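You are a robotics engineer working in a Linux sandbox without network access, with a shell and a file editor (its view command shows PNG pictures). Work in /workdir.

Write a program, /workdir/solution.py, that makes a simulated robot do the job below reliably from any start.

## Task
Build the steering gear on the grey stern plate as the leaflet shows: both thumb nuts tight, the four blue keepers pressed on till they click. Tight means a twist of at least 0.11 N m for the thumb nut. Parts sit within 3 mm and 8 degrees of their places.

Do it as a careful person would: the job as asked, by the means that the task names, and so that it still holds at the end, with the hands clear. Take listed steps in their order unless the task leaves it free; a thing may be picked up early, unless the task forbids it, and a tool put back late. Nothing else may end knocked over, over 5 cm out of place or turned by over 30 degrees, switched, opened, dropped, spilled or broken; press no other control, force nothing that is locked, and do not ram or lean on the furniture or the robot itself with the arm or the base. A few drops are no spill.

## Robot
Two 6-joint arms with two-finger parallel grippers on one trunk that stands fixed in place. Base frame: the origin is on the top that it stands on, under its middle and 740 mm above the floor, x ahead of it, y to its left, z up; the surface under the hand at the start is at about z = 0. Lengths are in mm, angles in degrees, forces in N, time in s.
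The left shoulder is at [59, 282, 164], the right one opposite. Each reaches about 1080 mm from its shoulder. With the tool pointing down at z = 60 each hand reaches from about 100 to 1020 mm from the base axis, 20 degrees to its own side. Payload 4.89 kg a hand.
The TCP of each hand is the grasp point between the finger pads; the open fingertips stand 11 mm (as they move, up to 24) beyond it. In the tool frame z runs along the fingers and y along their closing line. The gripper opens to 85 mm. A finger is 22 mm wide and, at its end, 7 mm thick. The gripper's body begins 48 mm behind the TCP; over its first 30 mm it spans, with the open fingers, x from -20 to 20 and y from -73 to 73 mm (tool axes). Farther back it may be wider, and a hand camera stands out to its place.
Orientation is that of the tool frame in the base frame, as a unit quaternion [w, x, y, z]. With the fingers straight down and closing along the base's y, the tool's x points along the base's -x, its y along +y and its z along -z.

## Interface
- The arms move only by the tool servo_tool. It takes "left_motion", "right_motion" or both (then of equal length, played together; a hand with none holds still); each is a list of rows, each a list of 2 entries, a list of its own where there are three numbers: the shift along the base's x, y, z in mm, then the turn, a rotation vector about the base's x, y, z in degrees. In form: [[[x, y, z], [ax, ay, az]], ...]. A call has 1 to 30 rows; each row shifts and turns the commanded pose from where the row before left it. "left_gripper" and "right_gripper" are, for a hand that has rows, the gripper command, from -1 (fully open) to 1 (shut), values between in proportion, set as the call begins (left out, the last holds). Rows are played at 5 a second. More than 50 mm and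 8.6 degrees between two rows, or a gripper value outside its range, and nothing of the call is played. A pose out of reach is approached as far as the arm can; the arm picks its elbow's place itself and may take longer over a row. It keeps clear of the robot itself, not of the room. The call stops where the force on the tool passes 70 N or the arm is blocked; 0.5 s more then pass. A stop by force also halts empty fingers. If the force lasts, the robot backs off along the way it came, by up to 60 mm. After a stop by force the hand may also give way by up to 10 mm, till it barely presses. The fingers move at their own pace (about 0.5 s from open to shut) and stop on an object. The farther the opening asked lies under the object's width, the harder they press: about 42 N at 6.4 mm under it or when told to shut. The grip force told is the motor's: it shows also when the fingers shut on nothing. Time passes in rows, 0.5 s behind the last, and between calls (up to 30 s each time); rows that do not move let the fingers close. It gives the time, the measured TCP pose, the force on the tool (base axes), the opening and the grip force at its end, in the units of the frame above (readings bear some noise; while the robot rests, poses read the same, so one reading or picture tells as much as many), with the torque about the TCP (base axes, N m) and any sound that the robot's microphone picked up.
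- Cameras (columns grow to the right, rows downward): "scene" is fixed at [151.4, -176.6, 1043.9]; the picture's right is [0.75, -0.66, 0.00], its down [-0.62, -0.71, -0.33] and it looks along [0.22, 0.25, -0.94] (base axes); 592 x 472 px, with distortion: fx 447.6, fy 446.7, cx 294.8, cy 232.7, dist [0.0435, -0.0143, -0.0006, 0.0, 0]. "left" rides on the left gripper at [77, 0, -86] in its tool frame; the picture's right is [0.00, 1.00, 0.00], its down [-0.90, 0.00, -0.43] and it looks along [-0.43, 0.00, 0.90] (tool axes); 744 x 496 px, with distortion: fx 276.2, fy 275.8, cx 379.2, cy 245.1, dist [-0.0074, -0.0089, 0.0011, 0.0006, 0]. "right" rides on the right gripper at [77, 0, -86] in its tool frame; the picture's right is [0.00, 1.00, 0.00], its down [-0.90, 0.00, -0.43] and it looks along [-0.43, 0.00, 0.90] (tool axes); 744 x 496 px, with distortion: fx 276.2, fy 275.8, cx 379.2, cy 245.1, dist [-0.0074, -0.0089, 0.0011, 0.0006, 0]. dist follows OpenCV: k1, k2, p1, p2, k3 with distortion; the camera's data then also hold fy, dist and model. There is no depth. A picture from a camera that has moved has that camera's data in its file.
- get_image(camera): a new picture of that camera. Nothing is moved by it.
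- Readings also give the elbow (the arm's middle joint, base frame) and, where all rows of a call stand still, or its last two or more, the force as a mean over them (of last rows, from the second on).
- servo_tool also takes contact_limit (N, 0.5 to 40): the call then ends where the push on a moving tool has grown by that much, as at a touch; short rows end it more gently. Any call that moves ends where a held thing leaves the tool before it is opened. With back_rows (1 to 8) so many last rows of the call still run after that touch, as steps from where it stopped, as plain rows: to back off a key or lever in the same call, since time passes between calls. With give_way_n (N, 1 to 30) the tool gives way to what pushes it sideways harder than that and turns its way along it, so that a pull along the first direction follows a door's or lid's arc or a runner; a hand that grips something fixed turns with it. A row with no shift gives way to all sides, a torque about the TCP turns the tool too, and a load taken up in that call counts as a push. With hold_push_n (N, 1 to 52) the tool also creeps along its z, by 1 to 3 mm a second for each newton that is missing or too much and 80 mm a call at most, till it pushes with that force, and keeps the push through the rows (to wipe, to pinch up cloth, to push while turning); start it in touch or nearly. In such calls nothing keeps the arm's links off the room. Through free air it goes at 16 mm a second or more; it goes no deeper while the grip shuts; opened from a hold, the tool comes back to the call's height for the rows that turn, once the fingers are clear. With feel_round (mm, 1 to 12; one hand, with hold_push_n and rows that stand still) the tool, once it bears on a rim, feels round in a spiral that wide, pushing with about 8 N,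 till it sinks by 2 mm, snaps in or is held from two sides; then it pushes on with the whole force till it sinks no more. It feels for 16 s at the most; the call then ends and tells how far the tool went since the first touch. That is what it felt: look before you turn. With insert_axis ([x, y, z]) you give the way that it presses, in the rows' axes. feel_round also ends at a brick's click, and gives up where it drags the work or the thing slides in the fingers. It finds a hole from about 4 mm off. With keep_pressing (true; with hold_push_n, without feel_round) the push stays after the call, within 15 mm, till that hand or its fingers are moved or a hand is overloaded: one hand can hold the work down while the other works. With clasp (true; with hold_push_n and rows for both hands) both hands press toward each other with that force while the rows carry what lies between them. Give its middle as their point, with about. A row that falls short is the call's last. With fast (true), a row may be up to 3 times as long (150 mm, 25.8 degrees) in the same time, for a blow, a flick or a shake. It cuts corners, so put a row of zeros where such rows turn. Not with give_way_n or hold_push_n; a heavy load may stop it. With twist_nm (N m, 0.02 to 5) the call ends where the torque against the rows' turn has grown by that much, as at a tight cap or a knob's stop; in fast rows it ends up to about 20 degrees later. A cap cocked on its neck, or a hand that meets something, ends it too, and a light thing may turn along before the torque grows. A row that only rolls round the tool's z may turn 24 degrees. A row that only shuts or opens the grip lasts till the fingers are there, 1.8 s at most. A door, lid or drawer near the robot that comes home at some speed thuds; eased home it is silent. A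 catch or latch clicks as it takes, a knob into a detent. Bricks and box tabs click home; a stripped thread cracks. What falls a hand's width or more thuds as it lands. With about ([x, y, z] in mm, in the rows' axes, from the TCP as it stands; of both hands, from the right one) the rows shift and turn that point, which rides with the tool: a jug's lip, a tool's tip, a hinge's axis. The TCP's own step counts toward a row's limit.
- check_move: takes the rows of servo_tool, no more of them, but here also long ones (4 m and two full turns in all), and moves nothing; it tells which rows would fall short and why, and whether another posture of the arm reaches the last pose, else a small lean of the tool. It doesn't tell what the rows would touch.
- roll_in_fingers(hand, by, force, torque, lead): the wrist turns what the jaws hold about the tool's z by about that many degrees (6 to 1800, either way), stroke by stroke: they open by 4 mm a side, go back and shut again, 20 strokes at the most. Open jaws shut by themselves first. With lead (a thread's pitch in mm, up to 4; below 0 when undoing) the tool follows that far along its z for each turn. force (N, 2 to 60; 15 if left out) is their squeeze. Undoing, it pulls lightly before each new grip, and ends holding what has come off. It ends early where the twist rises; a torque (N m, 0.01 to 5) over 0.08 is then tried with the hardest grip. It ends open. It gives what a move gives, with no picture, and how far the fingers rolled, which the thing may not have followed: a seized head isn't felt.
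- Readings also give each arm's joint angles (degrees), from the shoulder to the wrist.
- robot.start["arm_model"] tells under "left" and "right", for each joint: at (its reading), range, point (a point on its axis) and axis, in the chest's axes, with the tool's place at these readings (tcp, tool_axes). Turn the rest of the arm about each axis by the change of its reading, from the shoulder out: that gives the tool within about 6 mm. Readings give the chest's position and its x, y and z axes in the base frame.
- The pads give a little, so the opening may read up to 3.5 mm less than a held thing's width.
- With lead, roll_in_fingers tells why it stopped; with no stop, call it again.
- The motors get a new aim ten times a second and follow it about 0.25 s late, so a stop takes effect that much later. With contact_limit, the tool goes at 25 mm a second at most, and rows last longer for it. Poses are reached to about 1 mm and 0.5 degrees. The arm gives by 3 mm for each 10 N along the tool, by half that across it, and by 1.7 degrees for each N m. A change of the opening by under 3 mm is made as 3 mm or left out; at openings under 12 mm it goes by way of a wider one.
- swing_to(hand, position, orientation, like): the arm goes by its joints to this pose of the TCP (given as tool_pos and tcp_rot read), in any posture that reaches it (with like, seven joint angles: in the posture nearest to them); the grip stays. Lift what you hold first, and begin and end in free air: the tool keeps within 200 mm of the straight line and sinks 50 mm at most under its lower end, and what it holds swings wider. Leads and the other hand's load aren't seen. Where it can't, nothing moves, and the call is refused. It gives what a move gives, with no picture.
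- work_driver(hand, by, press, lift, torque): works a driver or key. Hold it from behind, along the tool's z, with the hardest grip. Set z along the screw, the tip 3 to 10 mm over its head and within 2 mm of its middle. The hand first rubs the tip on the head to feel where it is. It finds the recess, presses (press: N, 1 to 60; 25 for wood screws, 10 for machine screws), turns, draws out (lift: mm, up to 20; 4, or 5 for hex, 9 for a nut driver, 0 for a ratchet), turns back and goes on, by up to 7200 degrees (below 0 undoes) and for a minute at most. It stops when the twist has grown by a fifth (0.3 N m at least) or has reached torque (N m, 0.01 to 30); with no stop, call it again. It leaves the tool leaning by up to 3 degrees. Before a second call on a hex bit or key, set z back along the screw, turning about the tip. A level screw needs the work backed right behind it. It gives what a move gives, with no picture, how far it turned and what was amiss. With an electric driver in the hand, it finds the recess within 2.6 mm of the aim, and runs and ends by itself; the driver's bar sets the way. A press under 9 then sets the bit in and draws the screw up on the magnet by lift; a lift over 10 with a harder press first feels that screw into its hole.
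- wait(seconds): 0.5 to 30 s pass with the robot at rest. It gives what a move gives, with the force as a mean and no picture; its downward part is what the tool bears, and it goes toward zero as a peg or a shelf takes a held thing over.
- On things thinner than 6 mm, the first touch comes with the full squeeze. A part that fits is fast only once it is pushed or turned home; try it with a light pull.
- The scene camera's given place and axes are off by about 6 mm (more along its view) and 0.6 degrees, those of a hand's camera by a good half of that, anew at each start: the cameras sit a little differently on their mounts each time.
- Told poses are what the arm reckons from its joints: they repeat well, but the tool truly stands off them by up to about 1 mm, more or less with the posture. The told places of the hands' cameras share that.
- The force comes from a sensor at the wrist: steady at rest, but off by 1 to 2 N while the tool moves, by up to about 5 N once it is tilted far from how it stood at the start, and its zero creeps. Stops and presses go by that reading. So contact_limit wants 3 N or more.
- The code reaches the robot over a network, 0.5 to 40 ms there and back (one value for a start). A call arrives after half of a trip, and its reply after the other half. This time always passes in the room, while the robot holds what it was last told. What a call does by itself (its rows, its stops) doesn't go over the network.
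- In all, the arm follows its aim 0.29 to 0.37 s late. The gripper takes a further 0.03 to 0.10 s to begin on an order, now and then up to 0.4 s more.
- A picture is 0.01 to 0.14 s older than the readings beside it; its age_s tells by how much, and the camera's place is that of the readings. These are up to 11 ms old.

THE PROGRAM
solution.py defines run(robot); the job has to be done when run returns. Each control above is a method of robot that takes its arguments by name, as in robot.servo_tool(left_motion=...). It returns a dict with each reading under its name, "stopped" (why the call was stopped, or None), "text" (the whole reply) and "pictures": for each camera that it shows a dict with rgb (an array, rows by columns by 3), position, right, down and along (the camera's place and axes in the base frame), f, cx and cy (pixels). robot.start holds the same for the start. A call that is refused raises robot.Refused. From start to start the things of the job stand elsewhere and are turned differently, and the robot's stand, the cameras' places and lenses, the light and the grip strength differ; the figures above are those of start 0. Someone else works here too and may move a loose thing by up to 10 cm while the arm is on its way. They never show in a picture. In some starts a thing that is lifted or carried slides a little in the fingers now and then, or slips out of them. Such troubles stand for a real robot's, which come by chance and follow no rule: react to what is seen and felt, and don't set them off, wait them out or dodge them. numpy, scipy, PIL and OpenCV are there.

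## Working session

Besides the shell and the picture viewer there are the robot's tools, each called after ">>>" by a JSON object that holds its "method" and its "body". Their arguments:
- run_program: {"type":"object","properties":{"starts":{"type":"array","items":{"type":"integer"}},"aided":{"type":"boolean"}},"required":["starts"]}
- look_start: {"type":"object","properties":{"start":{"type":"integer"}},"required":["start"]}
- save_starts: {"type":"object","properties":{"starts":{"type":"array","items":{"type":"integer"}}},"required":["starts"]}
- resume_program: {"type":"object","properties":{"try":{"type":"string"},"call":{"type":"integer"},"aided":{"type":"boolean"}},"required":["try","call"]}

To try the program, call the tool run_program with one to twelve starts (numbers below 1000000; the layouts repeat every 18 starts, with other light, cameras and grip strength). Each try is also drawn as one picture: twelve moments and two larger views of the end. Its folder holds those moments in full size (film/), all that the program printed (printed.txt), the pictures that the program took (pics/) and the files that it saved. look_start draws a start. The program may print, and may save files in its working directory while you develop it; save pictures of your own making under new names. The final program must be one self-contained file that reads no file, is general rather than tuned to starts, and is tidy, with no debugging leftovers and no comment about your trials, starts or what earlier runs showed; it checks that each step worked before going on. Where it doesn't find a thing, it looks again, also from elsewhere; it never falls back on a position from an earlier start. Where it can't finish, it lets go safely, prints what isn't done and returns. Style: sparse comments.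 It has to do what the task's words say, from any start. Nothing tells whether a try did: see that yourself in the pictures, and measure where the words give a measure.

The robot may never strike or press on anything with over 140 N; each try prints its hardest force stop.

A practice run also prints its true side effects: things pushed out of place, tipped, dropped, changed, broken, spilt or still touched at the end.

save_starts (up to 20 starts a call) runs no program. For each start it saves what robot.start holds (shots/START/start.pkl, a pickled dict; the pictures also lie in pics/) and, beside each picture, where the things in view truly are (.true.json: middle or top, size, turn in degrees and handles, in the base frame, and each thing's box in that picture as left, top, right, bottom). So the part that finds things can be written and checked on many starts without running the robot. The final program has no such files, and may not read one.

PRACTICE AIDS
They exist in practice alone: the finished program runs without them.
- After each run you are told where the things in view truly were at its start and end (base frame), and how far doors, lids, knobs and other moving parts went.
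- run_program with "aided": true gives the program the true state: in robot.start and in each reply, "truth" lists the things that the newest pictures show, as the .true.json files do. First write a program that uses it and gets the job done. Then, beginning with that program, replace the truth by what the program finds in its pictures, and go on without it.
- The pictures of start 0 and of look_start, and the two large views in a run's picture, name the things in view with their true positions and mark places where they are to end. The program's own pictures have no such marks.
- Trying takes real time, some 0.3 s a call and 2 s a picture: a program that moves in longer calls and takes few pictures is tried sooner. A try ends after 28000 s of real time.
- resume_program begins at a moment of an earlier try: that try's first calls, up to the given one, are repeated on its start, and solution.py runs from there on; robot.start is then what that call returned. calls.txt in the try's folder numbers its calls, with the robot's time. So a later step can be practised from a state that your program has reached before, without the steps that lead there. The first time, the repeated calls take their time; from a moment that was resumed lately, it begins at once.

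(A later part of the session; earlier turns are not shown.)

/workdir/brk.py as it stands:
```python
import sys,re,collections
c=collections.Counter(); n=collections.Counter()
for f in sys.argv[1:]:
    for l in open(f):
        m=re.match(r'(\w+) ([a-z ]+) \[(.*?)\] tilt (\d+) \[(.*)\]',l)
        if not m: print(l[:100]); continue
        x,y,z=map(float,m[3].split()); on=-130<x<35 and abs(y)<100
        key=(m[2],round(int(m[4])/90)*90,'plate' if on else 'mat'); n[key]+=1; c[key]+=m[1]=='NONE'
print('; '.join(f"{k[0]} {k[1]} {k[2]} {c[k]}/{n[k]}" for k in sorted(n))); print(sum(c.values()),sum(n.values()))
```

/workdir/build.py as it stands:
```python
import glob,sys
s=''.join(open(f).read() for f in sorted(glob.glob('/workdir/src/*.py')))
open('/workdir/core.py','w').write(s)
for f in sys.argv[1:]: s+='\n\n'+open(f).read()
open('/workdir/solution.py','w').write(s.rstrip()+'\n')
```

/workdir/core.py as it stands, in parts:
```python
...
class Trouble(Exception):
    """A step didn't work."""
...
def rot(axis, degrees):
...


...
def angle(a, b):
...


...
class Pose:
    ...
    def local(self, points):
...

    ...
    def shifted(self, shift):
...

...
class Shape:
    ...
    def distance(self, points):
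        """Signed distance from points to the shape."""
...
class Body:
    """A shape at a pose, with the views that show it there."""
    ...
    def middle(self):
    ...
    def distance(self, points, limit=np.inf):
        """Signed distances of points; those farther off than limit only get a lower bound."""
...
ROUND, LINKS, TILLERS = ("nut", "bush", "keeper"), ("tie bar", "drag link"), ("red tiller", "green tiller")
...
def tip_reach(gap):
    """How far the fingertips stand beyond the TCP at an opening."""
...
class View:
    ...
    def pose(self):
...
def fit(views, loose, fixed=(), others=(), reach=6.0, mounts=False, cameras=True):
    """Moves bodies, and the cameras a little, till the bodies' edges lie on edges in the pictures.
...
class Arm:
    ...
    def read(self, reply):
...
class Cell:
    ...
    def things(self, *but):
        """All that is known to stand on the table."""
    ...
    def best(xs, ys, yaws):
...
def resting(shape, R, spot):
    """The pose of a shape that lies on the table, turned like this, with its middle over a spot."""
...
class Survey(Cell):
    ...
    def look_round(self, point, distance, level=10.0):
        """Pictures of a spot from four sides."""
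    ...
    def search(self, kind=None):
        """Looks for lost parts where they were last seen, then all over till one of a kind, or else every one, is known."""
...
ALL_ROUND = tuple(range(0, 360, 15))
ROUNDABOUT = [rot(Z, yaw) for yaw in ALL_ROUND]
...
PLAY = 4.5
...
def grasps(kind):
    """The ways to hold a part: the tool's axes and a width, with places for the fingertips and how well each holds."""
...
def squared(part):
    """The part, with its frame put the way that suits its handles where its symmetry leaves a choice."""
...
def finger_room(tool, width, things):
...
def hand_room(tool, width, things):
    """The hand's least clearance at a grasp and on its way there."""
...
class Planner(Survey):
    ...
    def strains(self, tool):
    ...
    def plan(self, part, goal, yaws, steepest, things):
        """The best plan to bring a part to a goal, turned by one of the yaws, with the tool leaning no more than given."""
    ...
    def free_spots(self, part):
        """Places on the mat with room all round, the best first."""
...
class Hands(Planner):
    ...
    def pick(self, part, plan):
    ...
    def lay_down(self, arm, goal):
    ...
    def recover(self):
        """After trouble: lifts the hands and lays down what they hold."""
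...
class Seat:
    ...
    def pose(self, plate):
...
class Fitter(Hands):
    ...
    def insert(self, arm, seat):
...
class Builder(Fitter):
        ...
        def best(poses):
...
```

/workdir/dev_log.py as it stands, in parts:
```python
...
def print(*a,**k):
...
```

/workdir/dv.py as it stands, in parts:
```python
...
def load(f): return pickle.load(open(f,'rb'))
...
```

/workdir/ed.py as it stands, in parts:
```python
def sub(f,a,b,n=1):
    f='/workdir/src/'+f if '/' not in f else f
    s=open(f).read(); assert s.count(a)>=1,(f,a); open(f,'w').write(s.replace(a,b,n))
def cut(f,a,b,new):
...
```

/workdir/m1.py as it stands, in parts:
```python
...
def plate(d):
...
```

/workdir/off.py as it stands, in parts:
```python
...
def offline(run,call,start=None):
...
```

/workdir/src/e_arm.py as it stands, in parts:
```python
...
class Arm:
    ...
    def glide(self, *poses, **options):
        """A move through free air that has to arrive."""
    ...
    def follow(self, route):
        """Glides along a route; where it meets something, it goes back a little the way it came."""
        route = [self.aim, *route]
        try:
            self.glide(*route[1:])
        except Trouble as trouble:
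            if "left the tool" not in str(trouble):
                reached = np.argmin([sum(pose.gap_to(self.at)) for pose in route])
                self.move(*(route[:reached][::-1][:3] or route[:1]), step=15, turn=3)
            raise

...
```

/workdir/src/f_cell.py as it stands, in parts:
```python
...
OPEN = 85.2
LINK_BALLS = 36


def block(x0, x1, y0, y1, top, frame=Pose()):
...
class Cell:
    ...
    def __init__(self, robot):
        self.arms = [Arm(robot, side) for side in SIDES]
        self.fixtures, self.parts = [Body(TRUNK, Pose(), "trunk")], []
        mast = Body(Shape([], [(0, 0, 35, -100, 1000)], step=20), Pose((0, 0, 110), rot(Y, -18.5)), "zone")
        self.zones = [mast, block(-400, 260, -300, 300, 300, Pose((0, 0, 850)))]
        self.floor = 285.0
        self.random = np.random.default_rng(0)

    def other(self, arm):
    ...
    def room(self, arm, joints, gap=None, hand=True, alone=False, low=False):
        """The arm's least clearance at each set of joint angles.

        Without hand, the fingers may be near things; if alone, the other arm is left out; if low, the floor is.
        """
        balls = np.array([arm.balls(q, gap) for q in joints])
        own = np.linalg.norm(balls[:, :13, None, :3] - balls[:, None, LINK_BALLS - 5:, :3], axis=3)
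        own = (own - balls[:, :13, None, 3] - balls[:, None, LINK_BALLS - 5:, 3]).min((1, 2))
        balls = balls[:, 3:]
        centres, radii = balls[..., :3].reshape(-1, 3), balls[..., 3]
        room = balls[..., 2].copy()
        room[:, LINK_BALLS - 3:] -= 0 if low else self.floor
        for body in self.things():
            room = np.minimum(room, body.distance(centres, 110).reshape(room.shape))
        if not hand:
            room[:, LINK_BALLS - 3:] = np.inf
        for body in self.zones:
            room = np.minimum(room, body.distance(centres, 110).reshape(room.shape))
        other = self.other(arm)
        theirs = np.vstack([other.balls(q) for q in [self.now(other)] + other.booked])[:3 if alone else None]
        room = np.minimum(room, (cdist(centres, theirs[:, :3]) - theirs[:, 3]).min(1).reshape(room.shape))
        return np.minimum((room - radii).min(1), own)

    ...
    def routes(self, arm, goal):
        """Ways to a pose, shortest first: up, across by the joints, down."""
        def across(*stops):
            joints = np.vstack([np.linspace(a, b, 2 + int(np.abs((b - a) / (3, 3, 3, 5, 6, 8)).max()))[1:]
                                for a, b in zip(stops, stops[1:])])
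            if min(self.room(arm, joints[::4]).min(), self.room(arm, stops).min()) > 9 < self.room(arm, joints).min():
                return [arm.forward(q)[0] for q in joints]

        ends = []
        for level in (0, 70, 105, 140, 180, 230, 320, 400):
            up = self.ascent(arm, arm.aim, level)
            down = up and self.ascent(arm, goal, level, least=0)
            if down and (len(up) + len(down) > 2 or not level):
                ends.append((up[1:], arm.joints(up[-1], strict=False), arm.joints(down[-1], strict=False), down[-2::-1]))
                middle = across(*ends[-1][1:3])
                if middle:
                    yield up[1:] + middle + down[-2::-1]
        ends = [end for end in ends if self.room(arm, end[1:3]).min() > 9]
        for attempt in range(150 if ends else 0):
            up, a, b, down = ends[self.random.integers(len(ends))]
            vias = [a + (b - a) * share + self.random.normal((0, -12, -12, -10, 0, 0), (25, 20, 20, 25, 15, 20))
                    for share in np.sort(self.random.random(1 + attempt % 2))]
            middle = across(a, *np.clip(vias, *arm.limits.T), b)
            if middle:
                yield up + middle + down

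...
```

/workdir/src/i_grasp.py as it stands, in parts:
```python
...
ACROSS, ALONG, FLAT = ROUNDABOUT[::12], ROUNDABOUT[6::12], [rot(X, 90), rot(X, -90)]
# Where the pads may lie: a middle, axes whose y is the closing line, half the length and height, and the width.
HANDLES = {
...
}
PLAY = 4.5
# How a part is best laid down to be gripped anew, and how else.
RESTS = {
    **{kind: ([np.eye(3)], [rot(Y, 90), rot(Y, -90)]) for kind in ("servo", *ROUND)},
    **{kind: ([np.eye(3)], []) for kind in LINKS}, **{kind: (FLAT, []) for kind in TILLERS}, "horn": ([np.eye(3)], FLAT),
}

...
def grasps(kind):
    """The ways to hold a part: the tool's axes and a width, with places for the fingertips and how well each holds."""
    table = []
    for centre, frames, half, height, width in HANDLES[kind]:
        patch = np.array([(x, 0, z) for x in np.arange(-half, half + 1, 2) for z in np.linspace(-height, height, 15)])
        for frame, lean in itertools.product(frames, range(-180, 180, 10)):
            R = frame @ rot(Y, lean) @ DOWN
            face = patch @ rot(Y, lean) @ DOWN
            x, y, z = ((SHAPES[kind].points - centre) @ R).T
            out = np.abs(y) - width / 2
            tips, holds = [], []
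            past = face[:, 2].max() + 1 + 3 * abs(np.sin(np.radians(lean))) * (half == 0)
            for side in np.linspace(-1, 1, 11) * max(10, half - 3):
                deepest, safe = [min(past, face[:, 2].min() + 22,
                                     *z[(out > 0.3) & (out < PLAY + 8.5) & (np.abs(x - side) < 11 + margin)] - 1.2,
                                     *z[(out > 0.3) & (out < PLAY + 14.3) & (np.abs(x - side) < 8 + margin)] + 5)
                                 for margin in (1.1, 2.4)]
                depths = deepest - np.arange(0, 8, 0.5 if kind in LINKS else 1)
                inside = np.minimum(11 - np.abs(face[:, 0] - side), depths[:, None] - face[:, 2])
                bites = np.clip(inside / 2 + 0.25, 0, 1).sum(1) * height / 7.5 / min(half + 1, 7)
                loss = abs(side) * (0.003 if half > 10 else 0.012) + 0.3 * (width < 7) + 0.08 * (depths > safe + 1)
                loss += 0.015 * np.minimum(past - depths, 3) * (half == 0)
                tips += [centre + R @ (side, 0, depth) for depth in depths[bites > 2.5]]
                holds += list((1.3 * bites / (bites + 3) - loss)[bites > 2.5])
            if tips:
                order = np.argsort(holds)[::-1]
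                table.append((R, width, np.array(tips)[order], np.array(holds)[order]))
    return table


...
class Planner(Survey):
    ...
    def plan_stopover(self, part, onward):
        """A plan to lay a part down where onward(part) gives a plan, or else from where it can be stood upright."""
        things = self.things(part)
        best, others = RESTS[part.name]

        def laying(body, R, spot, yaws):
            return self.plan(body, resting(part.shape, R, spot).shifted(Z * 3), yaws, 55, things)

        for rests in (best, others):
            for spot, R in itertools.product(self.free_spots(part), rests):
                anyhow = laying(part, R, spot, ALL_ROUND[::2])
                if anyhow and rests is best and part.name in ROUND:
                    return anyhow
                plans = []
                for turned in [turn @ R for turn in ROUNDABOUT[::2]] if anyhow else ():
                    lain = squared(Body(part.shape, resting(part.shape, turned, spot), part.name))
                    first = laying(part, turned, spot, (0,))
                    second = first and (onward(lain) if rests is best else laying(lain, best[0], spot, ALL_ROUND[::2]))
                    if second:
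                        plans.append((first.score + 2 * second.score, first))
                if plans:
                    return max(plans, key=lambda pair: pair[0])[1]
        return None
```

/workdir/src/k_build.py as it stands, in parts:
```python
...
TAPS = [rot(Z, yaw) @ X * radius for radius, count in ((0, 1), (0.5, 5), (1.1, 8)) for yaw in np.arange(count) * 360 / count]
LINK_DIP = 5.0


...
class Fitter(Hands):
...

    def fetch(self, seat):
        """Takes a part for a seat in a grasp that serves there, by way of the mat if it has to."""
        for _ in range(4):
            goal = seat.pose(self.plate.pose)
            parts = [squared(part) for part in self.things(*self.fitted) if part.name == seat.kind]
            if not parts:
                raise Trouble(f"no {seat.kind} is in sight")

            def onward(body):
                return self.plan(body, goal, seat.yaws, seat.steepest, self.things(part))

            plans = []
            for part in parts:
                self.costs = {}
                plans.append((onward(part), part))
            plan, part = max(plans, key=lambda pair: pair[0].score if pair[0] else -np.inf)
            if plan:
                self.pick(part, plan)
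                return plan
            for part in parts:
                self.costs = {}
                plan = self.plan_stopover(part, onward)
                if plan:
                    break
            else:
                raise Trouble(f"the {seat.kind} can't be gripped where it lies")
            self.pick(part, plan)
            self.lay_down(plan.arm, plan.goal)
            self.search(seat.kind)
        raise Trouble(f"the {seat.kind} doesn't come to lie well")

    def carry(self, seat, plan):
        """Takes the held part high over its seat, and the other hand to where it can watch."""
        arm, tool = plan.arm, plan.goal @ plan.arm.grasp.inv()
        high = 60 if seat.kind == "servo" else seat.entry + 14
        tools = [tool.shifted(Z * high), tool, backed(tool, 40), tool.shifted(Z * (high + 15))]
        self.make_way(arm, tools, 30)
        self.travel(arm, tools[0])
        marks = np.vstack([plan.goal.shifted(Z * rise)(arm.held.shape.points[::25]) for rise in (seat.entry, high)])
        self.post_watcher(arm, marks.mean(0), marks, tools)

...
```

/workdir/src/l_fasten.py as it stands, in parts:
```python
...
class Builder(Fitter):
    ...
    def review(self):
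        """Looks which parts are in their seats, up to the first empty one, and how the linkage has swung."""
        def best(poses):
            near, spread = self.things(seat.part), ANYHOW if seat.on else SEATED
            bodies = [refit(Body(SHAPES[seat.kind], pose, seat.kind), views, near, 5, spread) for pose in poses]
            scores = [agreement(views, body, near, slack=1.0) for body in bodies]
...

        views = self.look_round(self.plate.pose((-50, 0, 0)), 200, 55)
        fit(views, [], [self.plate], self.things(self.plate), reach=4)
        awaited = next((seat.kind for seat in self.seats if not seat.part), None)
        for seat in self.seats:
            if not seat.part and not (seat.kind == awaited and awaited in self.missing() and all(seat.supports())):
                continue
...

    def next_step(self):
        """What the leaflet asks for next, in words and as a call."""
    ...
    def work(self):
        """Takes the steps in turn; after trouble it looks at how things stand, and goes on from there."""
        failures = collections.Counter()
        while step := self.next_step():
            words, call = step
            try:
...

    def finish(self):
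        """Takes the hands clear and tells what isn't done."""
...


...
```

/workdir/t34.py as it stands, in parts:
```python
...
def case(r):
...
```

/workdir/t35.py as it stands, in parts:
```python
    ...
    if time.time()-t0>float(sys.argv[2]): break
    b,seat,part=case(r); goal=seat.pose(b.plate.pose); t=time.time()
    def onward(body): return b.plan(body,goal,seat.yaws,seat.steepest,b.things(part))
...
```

```bash
cd /workdir; cat > /tmp/e1.py <<'EOF'
import sys; sys.path.insert(0,'/workdir')
from ed import *
sub('src/l_fasten.py','''        views = self.look_round(self.plate.pose((-50, 0, 0)), 200, 55)
        fit(views''','''        views = self.look_round(self.plate.pose((-50, 0, 0)), 200, 55)
        if len(views) < 3:
            raise Trouble("the hands find no places to look at the plate from")
        fit(views''')
cut('src/l_fasten.py','        failures = collections.Counter()\n','    def finish(self):','''        failures, disturbed = collections.Counter(), False
        while step := self.next_step():
            words, call = step
            progress = sum(bool(seat.part) + seat.fast for seat in self.seats)
            self.caution = 20 * min(failures[progress], 3)
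            try:
                if disturbed:
                    self.review()
                    disturbed = False
                else:
                    call()
                    self.spurned = []
            except Trouble as trouble:
                print(f"Trouble while trying to {words}: {trouble}")
                failures[progress] += 1
                if failures[progress] > 6 or failures.total() > 25:
                    return
                disturbed |= min(self.plate.distance(np.array([arm.at.p * (1, 1, 0) for arm in self.arms]))) < 120
                self.recover()

''')
sub('src/f_cell.py','self.floor = 285.0','self.floor, self.caution = 285.0, 0.0')
sub('src/f_cell.py','''        other = self.other(arm)
        joints = [q for q in (arm.joints(pose, strict=False) for pose in poses) if q is not None]
''','''        other, wanted = self.other(arm), wanted + self.caution
        joints = [q for q in (arm.joints(pose, strict=False) for pose in poses) if q is not None]
''')
sub('src/f_cell.py','-= 0 if low else self.floor','-= 0 if low else CARRYING_FLOOR if arm.held else self.floor')
sub('src/f_cell.py','LINK_BALLS = 36\n','LINK_BALLS = 36\nCARRYING_FLOOR = 42.0\n')
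sub('src/f_cell.py','(0, 70, 105, 140, 180, 230, 320, 400)','(0, 70, 90, 115, 145, 180, 230, 320, 400)')
sub('src/e_arm.py','self.glide(*route[1:])','self.glide(*route[1:], step=28 if self.held else 45)')
EOF
cat ed.py; python3 /tmp/e1.py; python3 build.py; grep -n "failures\|disturbed" src/l_fasten.py
```

```text
def sub(f,a,b,n=1):
    f='/workdir/src/'+f if '/' not in f else f
    s=open(f).read(); assert s.count(a)>=1,(f,a); open(f,'w').write(s.replace(a,b,n))
def cut(f,a,b,new):
    f='/workdir/src/'+f if '/' not in f else f
    s=open(f).read(); i=s.index(a); j=s.index(b,i) if b else len(s); open(f,'w').write(s[:i]+new+s[j:])
240:        failures, disturbed = collections.Counter(), False
244:            self.caution = 20 * min(failures[progress], 3)
246:                if disturbed:
248:                    disturbed = False
254:                failures[progress] += 1
255:                if failures[progress] > 6 or failures.total() > 25:
257:                disturbed |= min(self.plate.distance(np.array([arm.at.p * (1, 1, 0) for arm in self.arms]))) < 120
```

```bash
cd /workdir; export OMP_NUM_THREADS=1; cat > t36.py <<'EOF'
from t34 import *
for r in res:
    if r[2]!='keeper': continue
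    S=load(f'/workdir/runs/{r[0]}/s{r[1]:04d}.pkl')
    b,seat,part=case(r); loc=b.plate.pose.local(part.middle)
    if np.linalg.norm(loc[:2]-(54,115))<2 or np.linalg.norm(loc[:2]-(-36,-2))<2:
        squared(part); things=b.things(part); print(loc,part.pose.p,part.pose.R[:,2])
        spot=next(b.free_spots(part))
        for R in (np.eye(3),rot(Y,90),rot(Y,-90)):
            b.costs={}
            p=b.plan(part,resting(part.shape,R,spot).shifted(Z*3),ALL_ROUND[::2],55,things)
            print(R[:,2],p and (p.score,angle((part.pose@p.tool).R[:,2],-Z)))
            if p:
              for turn in ROUNDABOUT[::4]:
                lain=squared(Body(part.shape,resting(part.shape,turn@R,spot),part.name))
                first=b.plan(part,resting(part.shape,turn@R,spot).shifted(Z*3),(0,),55,things)
                second=b.plan(lain,resting(part.shape,np.eye(3),spot).shifted(Z*3),ALL_ROUND[::2],55,things)
                print('  ',first and first.score,second and second.score)
EOF
python3 t36.py 2>&1 | tail -40 | cut -c1-150
```

```text
[-35.75  -2.12  18.85] [339.8   14.64  18.93] [-0.71  0.7   0.  ]
[0. 0. 1.] None
[1. 0. 0.] None
[-1.  0.  0.] None
[ 53.84 115.48   6.04] [424.73 136.79  12.7 ] [-0.  0. -1.]
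[0. 0. 1.] None
[1. 0. 0.] None
[-1.  0.  0.] None
```

```bash
cd /workdir; export OMP_NUM_THREADS=1; cat > t36.py <<'EOF'
from t34 import *
for r in res:
    if r[2]!='keeper': continue
    b,seat,part=case(r); loc=b.plate.pose.local(part.middle)
    if np.linalg.norm(loc[:2]-(54,115))<2:
        squared(part); things=b.things(part); print(loc,part.pose.p,part.pose.R[:,2])
        spot=next(b.free_spots(part)); goal=resting(part.shape,rot(Y,90),spot).shifted(Z*3)
        n=0
        for R,width,tips,merits in grasps('keeper'):
            out=[]
            for pose in (part.pose,goal):
                x,y,z=pose.R[2]@R
                lean=np.degrees(np.arccos(np.clip(-z,-1,1)))
                lowest=pose(tips)[:,2]-11*abs(x)-(width/2+PLAY+7.5)*abs(y)
                out+=[round(lean),lowest.round(1)]
            if out[0]<=62 and out[2]<=55:
                ok=(out[1]>0.3)&(out[3]>0.3)
                print(out[0],out[2],len(tips),ok.sum(),out[1].max(),out[3].max(),[round(finger_room(part.pose@Pose(t-tip_reach(width)*R[:,2],R),width,things),1) for t in tips[ok][:3]],[round(hand_room(part.pose@Pose(t-tip_reach(width)*R[:,2],R),width,things),1) for t in tips[ok][:3]],[b.strains(part.pose@Pose(t-tip_reach(width)*R[:,2],R)).round(2) for t in tips[ok][:1]])
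        break
EOF
python3 t36.py 2>&1 | tail -40 | cut -c1-150
```

```text
40 52 75 0 3.5 2.9 [] [] []
60 41 65 0 2.9 -1.3 [] [] []
50 48 74 0 3.4 -1.5 [] [] []
60 52 65 0 2.9 -4.9 [] [] []
60 52 65 0 2.9 -4.9 [] [] []
50 48 74 0 3.4 -1.5 [] [] []
60 41 65 0 2.9 -1.3 [] [] []
40 52 75 0 3.5 2.9 [] [] []
50 42 74 0 3.4 2.9 [] [] []
60 33 65 0 2.9 3.1 [] [] []
40 50 75 2 7.7 7.8 [np.float64(0.5), np.float64(0.7)] [np.float64(-1.5), np.float64(-1.5)] [array([inf, inf])]
50 40 74 2 7.6 7.8 [np.float64(1.7), np.float64(1.7)] [np.float64(-2.6), np.float64(-2.0)] [array([inf, inf])]
60 30 65 3 7.1 7.9 [np.float64(2.4), np.float64(2.3), 3.0] [np.float64(-4.3), np.float64(-3.3), np.float64(-3.3)] [array([inf, inf])]
40 52 75 0 7.7 2.9 [] [] []
50 42 74 0 7.6 2.9 [] [] []
60 33 65 0 7.1 3.1 [] [] []
50 48 74 0 7.6 -1.5 [] [] []
60 41 65 0 7.1 -1.3 [] [] []
60 52 65 0 7.1 -4.9 [] [] []
60 52 65 0 7.1 -4.9 [] [] []
60 41 65 0 7.1 -1.3 [] [] []
50 48 74 0 7.6 -1.5 [] [] []
60 33 65 0 7.1 3.1 [] [] []
50 42 74 0 7.6 2.9 [] [] []
40 52 75 0 7.7 2.9 [] [] []
60 30 65 3 7.1 7.9 [np.float64(2.4), np.float64(2.3), 3.0] [np.float64(-17.1), np.float64(-16.6), np.float64(-14.8)] [array([inf, inf])]
50 40 74 2 7.6 7.8 [np.float64(1.7), np.float64(1.7)] [np.float64(-2.6), np.float64(-2.0)] [array([inf, inf])]
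40 50 75 2 7.7 7.8 [np.float64(0.5), np.float64(0.7)] [np.float64(-1.5), np.float64(-1.5)] [array([inf, inf])]
60 33 65 0 7.1 3.1 [] [] []
50 42 74 0 7.6 2.9 [] [] []
40 52 75 0 7.7 2.9 [] [] []
60 41 65 0 7.1 -1.3 [] [] []
50 48 74 0 7.6 -1.5 [] [] []
60 52 65 0 7.1 -4.9 [] [] []
60 52 65 0 7.1 -4.9 [] [] []
50 48 74 0 7.6 -1.5 [] [] []
60 41 65 0 7.1 -1.3 [] [] []
40 52 75 0 7.7 2.9 [] [] []
50 42 74 0 7.6 2.9 [] [] []
60 33 65 0 7.1 3.1 [] [] []
```

```bash
cd /workdir; cat > /tmp/e2.py <<'EOF'
import sys; sys.path.insert(0,'/workdir')
from ed import *
cut('i_grasp.py','# Where the pads may lie','PLAY = 4.5','''# Where the pads may lie: a middle, axes whose y is the closing line, half the length and height, the width, and a drawback.
HANDLES = {
    "servo": [((0, 0, 33), ALONG, 20, 12, 29.5, 0), ((0, 0, 18), ACROSS, 14, 16, 60, 0), ((0, 13, 23.2), FLAT, 14, 15, 46.3, 0)],
    "nut": [((0, 0, 17), ROUNDABOUT, 0, 5, 22, 0), ((0, 0, 4.7), ROUNDABOUT, 0, 4.7, 11.8, 0), ((0, 0, 11), FLAT, 4, 4, 22, 0.1)],
    "bush": [((0, 0, 24), ROUNDABOUT, 0, 3.7, 19, 0), ((0, 0, 9.3), ROUNDABOUT, 0, 9, 12, 0), ((0, 0, 14), FLAT, 4, 4, 27.5, 0.1)],
    "keeper": [((0, 0, z), ROUNDABOUT, 0, 4, 14, 0) for z in (8.6, 4.4)] + [((0, 0, 6.45), FLAT, 4, 4, 12.7, 0.1)],
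    "horn": [((0, 0, 8), ACROSS + ALONG, 8, 6, 16.2, 0), ((0, 0, 7), FLAT, 6, 6, 14, 0.1)],
    **{kind: [((0, 0, 8.9), ROUNDABOUT, 0, 8.9, 16, 0), ((0, 0, -12), ALONG, 0, 8, 6, 0.3), ((-x, 0, 2.2), FLAT, 20, 5.8, 4.5, 0.3)]
       for kind, x in zip(TILLERS, (24, 34))},
    **{kind: [((0, 0, 2.15), ACROSS, 28, 2.15, 9, 0)] + [((x, 0, 2.15), ROUNDABOUT, 0, 2.15, 14, 1.1) for x in (-half, half)]
       for kind, half in zip(LINKS, (50, 38))},
}
''')
sub('i_grasp.py','for centre, frames, half, height, width in HANDLES','for centre, frames, half, height, width, drawback in HANDLES')
sub('i_grasp.py','0.3 * (width < 7) + 0.08','drawback + 0.08')
sub('i_grasp.py','''    **{kind: ([np.eye(3)], [rot(Y, 90), rot(Y, -90)]) for kind in ("servo", *ROUND)},
    **{kind: ([np.eye(3)], []) for kind in LINKS}, **{kind: (FLAT, []) for kind in TILLERS}, "horn": ([np.eye(3)], FLAT),
''','''    "servo": ([np.eye(3)], [rot(Y, 90), rot(Y, -90)]), "horn": ([np.eye(3)], FLAT),
    **{kind: ([np.eye(3)], [rot(Y, 90) @ turn for turn in ROUNDABOUT[::2]]) for kind in ROUND},
    **{kind: ([np.eye(3)], []) for kind in LINKS}, **{kind: (FLAT, []) for kind in TILLERS},
''')
cut('i_grasp.py','        for rests in (best, others):\n',None,'''        for rests, spot in itertools.product((best, others), self.free_spots(part)):
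            layings = [(laying(part, R, spot, ALL_ROUND[::2]), R) for R in rests]
            layings = sorted((pair for pair in layings if pair[0]), key=lambda pair: -pair[0].score)[:2]
            if layings and rests is best and part.name in ROUND:
                return layings[0][0]
            plans = []
            for (_, R), turn in itertools.product(layings, ROUNDABOUT[::2]):
                lain = squared(Body(part.shape, resting(part.shape, turn @ R, spot), part.name))
                first = laying(part, turn @ R, spot, (0,))
                second = first and (onward(lain) if rests is best else laying(lain, best[0], spot, ALL_ROUND[::2]))
                if second:
                    plans.append((first.score + 2 * second.score, first))
            if plans:
                return max(plans, key=lambda pair: pair[0])[1]
        return None
''')
cut('k_build.py','    def fetch(self, seat):','    def carry(self','''    def fetch(self, seat):
        """Takes a part for a seat in a grasp that serves there, by way of the mat if it has to."""
        for attempt in range(5):
            goal = seat.pose(self.plate.pose)
            parts = [squared(part) for part in self.things(*self.fitted) if part.name == seat.kind]
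            if not parts:
                raise Trouble(f"no {seat.kind} is in sight")

            def onward(body):
                return self.plan(body, goal, seat.yaws, seat.steepest, self.things(part))

            plans, stopover = [], None
            for part in parts:
                self.costs = {}
                plans.append((onward(part), part))
            plan, chosen = max(plans, key=lambda pair: pair[0].score if pair[0] else -np.inf)
            for part in parts if not plan or plan.score < FAIR_SCORE - 0.2 * attempt else ():
                self.costs = {}
                if stopover := self.plan_stopover(part, onward):
                    break
            if stopover:
                self.pick(part, stopover)
                self.lay_down(stopover.arm, stopover.goal)
            elif plan:
                self.pick(chosen, plan)
                return plan
            else:
                raise Trouble(f"the {seat.kind} can't be gripped where it lies")
            self.search(seat.kind)
        raise Trouble(f"the {seat.kind} doesn't come to lie well")

''')
sub('k_build.py','LINK_DIP = 5.0\n','LINK_DIP, FAIR_SCORE = 5.0, -0.38\n')
EOF
python3 /tmp/e2.py; python3 build.py; export OMP_NUM_THREADS=1
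python3 - <<'EOF'
s=open('/workdir/t35.py').read()
s=s.replace("b,seat,part=case(r); goal","b,seat,part=case(r)\n    if b.plate.distance(part.middle[None]+(3.5,0,0))[0]<0: continue\n    squared(part); goal")
open('/workdir/t35.py','w').write(s)
EOF
(timeout 560 python3 t35.py 0 520 > o3.txt 2>&1 &); timeout 560 python3 t35.py 1 520 > o4.txt 2>&1; sleep 5; wc -l o3.txt o4.txt; python3 brk.py o3.txt o4.txt | tail -40
```

```text
   66 o3.txt
   88 o4.txt
  154 total
bush 90 plate 0/9; bush 180 mat 0/8; bush 180 plate 0/7; drag link 0 mat 0/3; drag link 0 plate 10/26; green tiller 90 plate 0/1; horn 90 mat 0/2; horn 90 plate 2/4; keeper 0 plate 1/1; keeper 90 mat 4/9; keeper 90 plate 27/29; keeper 180 mat 3/13; keeper 180 plate 1/3; nut 90 mat 0/1; nut 90 plate 0/3; nut 180 mat 0/4; nut 180 plate 0/1; tie bar 0 plate 2/30
50 154
```

```bash
cd /workdir; export OMP_NUM_THREADS=1; cat > t37.py <<'EOF'
from off import *
import glob,sys
for run in sys.argv[1:]:
    L=open(f'runs/{run}/log.txt').read().split('\n')
    for i,l in enumerate(L):
        m=re.match(r'STEP fit the (.*) call (\d+)',l)
        if not m: continue
        old=next((x for x in L[i+1:] if x.startswith(('PICK','STEP'))),'')
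        b=offline(run,int(m[2])); seat=next(s for s in b.seats if not s.part); t=time.time(); out=[]
        for part in [squared(p) for p in b.things(*b.fitted) if p.name==seat.kind]:
            b.costs={}; goal=seat.pose(b.plate.pose)
            def onward(body): return b.plan(body,goal,seat.yaws,seat.steepest,b.things(part))
            p=onward(part); how='d'
            if not p or p.score<FAIR_SCORE: s0=p and round(p.score,2); b.costs={}; p=b.plan_stopover(part,onward); how=f's({s0})'
            out.append(p and f"{how} {p.arm.side[0]} {angle((part.pose@p.tool).R[:,2],-Z):.0f}/{angle((p.goal@p.tool).R[:,2],-Z):.0f} {p.score:.2f} w{p.width:.0f}")
        print(run[4:],seat.kind,out[:2],round(time.time()-t,1),'|',' '.join(re.findall(r'(\w+ lean \S+ score \S+)',old)),flush=True)
EOF
(python3 t37.py 021_start3 022_start13 > o3.txt 2>&1 &); python3 t37.py 022_start14 021_start7 > o4.txt 2>&1; sleep 20; cat o3.txt o4.txt | cut -c1-150
```

```text
start3 servo ['d r 1/0 1.02 w30'] 0.4 | right lean 1/0 score 1.02
start3 nut ['d l 10/0 0.80 w22', 'd r 3/0 0.85 w22'] 3.5 | right lean 3/0 score 0.85
start3 nut ['d l 10/0 0.80 w22'] 0.8 | left lean 10/0 score 0.82
start3 bush ['d r 1/0 0.77 w19', 's(None) r 32/50 -0.08 w19'] 3.2 | right lean 1/0 score 0.78
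start3 bush ['s(None) r 32/50 -0.08 w19'] 0.4 | right lean 35/50 score -0.24
start3 red tiller ['s(None) r 3/0 0.74 w16'] 3.9 | right lean 3/0 score 0.74
start3 green tiller ['d r 49/40 -0.18 w16'] 1.2 | right lean 49/40 score -0.18
start3 horn ['d l 0/0 0.86 w16'] 0.6 | left lean 0/0 score 0.86
start3 tie bar ['d l 1/0 0.77 w9'] 3.0 | left lean 1/0 score 0.77
start3 drag link ['d r 1/0 0.72 w9'] 2.5 | right lean 1/0 score 0.72
start3 keeper ['d l 2/0 0.87 w14', 'd l 1/0 0.82 w14'] 3.6 | left lean 2/0 score 0.87
start3 keeper ['d r 1/0 0.84 w14', 'd l 1/0 0.75 w14'] 1.2 | right lean 1/0 score 0.86
start3 keeper ['d r 1/0 0.80 w14', 'd l 1/0 0.72 w14'] 1.2 | right lean 1/0 score 0.81
start3 keeper ['d l 1/0 0.76 w14'] 0.6 | left lean 1/0 score 0.84
start3 keeper [] 0.0 | right lean 1/0 score 0.82
start3 keeper [] 0.0 | left lean 2/0 score 0.79
start3 keeper [] 0.0 | right lean 1/0 score 0.74
start3 keeper [] 0.0 | left lean 1/0 score 0.74
start3 keeper [] 0.0 | left lean 0/0 score 0.71
start13 servo ['d l 0/0 1.04 w30'] 0.1 | left lean 0/0 score 1.04
start13 servo ['d l 0/0 1.04 w30'] 0.1 | left lean 0/0 score 1.04
start13 nut ['d r 2/0 0.90 w22', 'd r 1/0 0.87 w22'] 1.0 | right lean 2/0 score 0.90
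start13 nut ['d r 1/0 0.87 w22'] 0.5 | right lean 1/0 score 0.87
start13 bush ['d l 0/0 0.77 w19', 'd l 0/0 0.74 w19'] 1.4 | left lean 0/0 score 0.78
start13 bush ['d l 0/0 0.73 w19'] 0.6 | left lean 0/0 score 0.75
start13 red tiller ['s(-0.54) r 3/0 0.75 w16'] 2.2 | left lean 62/30 score -0.53
start13 red tiller [] 0.0 | left lean 3/0 score 0.61
start13 green tiller ['d l 39/50 -0.25 w16'] 0.1 | left lean 39/50 score -0.21
start13 horn ['d r 0/0 0.86 w16'] 0.7 | right lean 0/0 score 0.86
start13 tie bar ['d l 1/0 0.78 w9'] 0.1 | left lean 1/0 score 0.78
start13 drag link ['d r 4/0 0.72 w9'] 0.1 | right lean 4/0 score 0.72
start13 keeper ['d l 1/0 0.87 w14', 'd r 1/0 0.85 w14'] 1.1 | left lean 1/0 score 0.87
start13 keeper ['d r 1/0 0.86 w14', 'd r 1/0 0.86 w14'] 0.9 | right lean 1/0 score 0.87
start13 keeper ['d r 1/0 0.81 w14', 'd l 0/0 0.81 w14'] 1.0 | right lean 1/0 score 0.86
start13 keeper ['d l 0/0 0.86 w14'] 0.3 | left lean 0/0 score 0.86
start14 servo ['d l 0/0 1.00 w30'] 0.4 | left lean 0/0 score 1.00
start14 nut ['d r 1/0 0.93 w22', 'd r 1/0 0.87 w22'] 2.7 | right lean 1/0 score 0.93
start14 nut ['d r 1/0 0.87 w22'] 0.3 | right lean 1/0 score 0.87
start14 bush ['d l 1/0 0.80 w19', 'd l 1/0 0.77 w19'] 3.3 | left lean 1/0 score 0.81
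start14 bush ['d l 1/0 0.76 w19'] 0.9 | left lean 1/0 score 0.78
start14 red tiller ['s(None) r 1/0 0.62 w4'] 5.1 | left lean 1/0 score 0.65
start14 red tiller [] 0.0 | right lean 3/0 score 0.68
start14 green tiller ['s(None) r 3/0 0.70 w6'] 4.2 | right lean 3/0 score 0.65
start14 green tiller [] 0.0 | right lean 4/0 score 0.64
start14 horn ['d l 1/0 0.80 w16'] 0.4 | left lean 1/0 score 0.80
start14 tie bar ['d r 1/0 0.76 w9'] 1.8 | right lean 1/0 score 0.76
start14 drag link ['d l 2/0 0.67 w9'] 1.9 | left lean 2/0 score 0.67
start14 keeper ['d r 1/0 0.83 w14', 'd l 0/0 0.85 w14'] 3.2 | left lean 0/0 score 0.85
start14 keeper ['d r 1/0 0.80 w14', 'd l 2/0 0.80 w14'] 2.3 | right lean 2/0 score 0.85
start14 keeper ['d r 1/0 0.78 w14', 'd r 2/0 0.77 w14'] 1.8 | left lean 2/0 score 0.84
start14 keeper ['d r 1/0 0.84 w14'] 0.4 | right lean 1/0 score 0.84
start7 servo ['d l 0/0 0.99 w30'] 0.1 | left lean 0/0 score 0.99
start7 nut ['d r 1/0 0.88 w22', 's(None) l 38/50 0.06 w22'] 0.7 | right lean 1/0 score 0.88
start7 nut ['s(None) l 38/50 0.02 w22'] 0.2 | left lean 38/50 score 0.04
start7 bush ['d r 1/0 0.78 w19', 'd l 0/0 0.77 w19'] 1.9 | right lean 1/0 score 0.80
start7 bush ['d l 0/0 0.76 w19'] 1.4 | left lean 0/0 score 0.78
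start7 red tiller ['d l 40/50 -0.31 w16'] 0.3 | left lean 40/50 score -0.27
start7 green tiller ['d r 10/10 0.79 w16'] 0.5 | right lean 10/10 score 0.83
start7 horn ['d r 1/0 0.90 w16'] 0.2 | right lean 1/0 score 0.90
start7 tie bar ['d l 1/0 0.55 w9'] 0.4 | left lean 1/0 score 0.53
start7 drag link ['d r 1/0 0.72 w9'] 0.2 | right lean 1/0 score 0.72
start7 keeper ['d l 1/0 0.86 w14', 'd r 0/0 0.85 w14'] 1.5 | left lean 1/0 score 0.89
start7 keeper ['d r 1/0 0.84 w14', 'd r 0/0 0.85 w14'] 1.0 | right lean 0/0 score 0.85
start7 keeper ['d l 1/0 0.79 w14', 'd l 2/0 0.74 w14'] 1.5 | left lean 1/0 score 0.81
start7 keeper ['d l 2/0 0.81 w14'] 0.3 | left lean 2/0 score 0.84
```

```bash
cd /workdir
python3 build.py dev_log.py; python3 -c "import ast;ast.parse(open('solution.py').read())"
```

```text
(no output)
```

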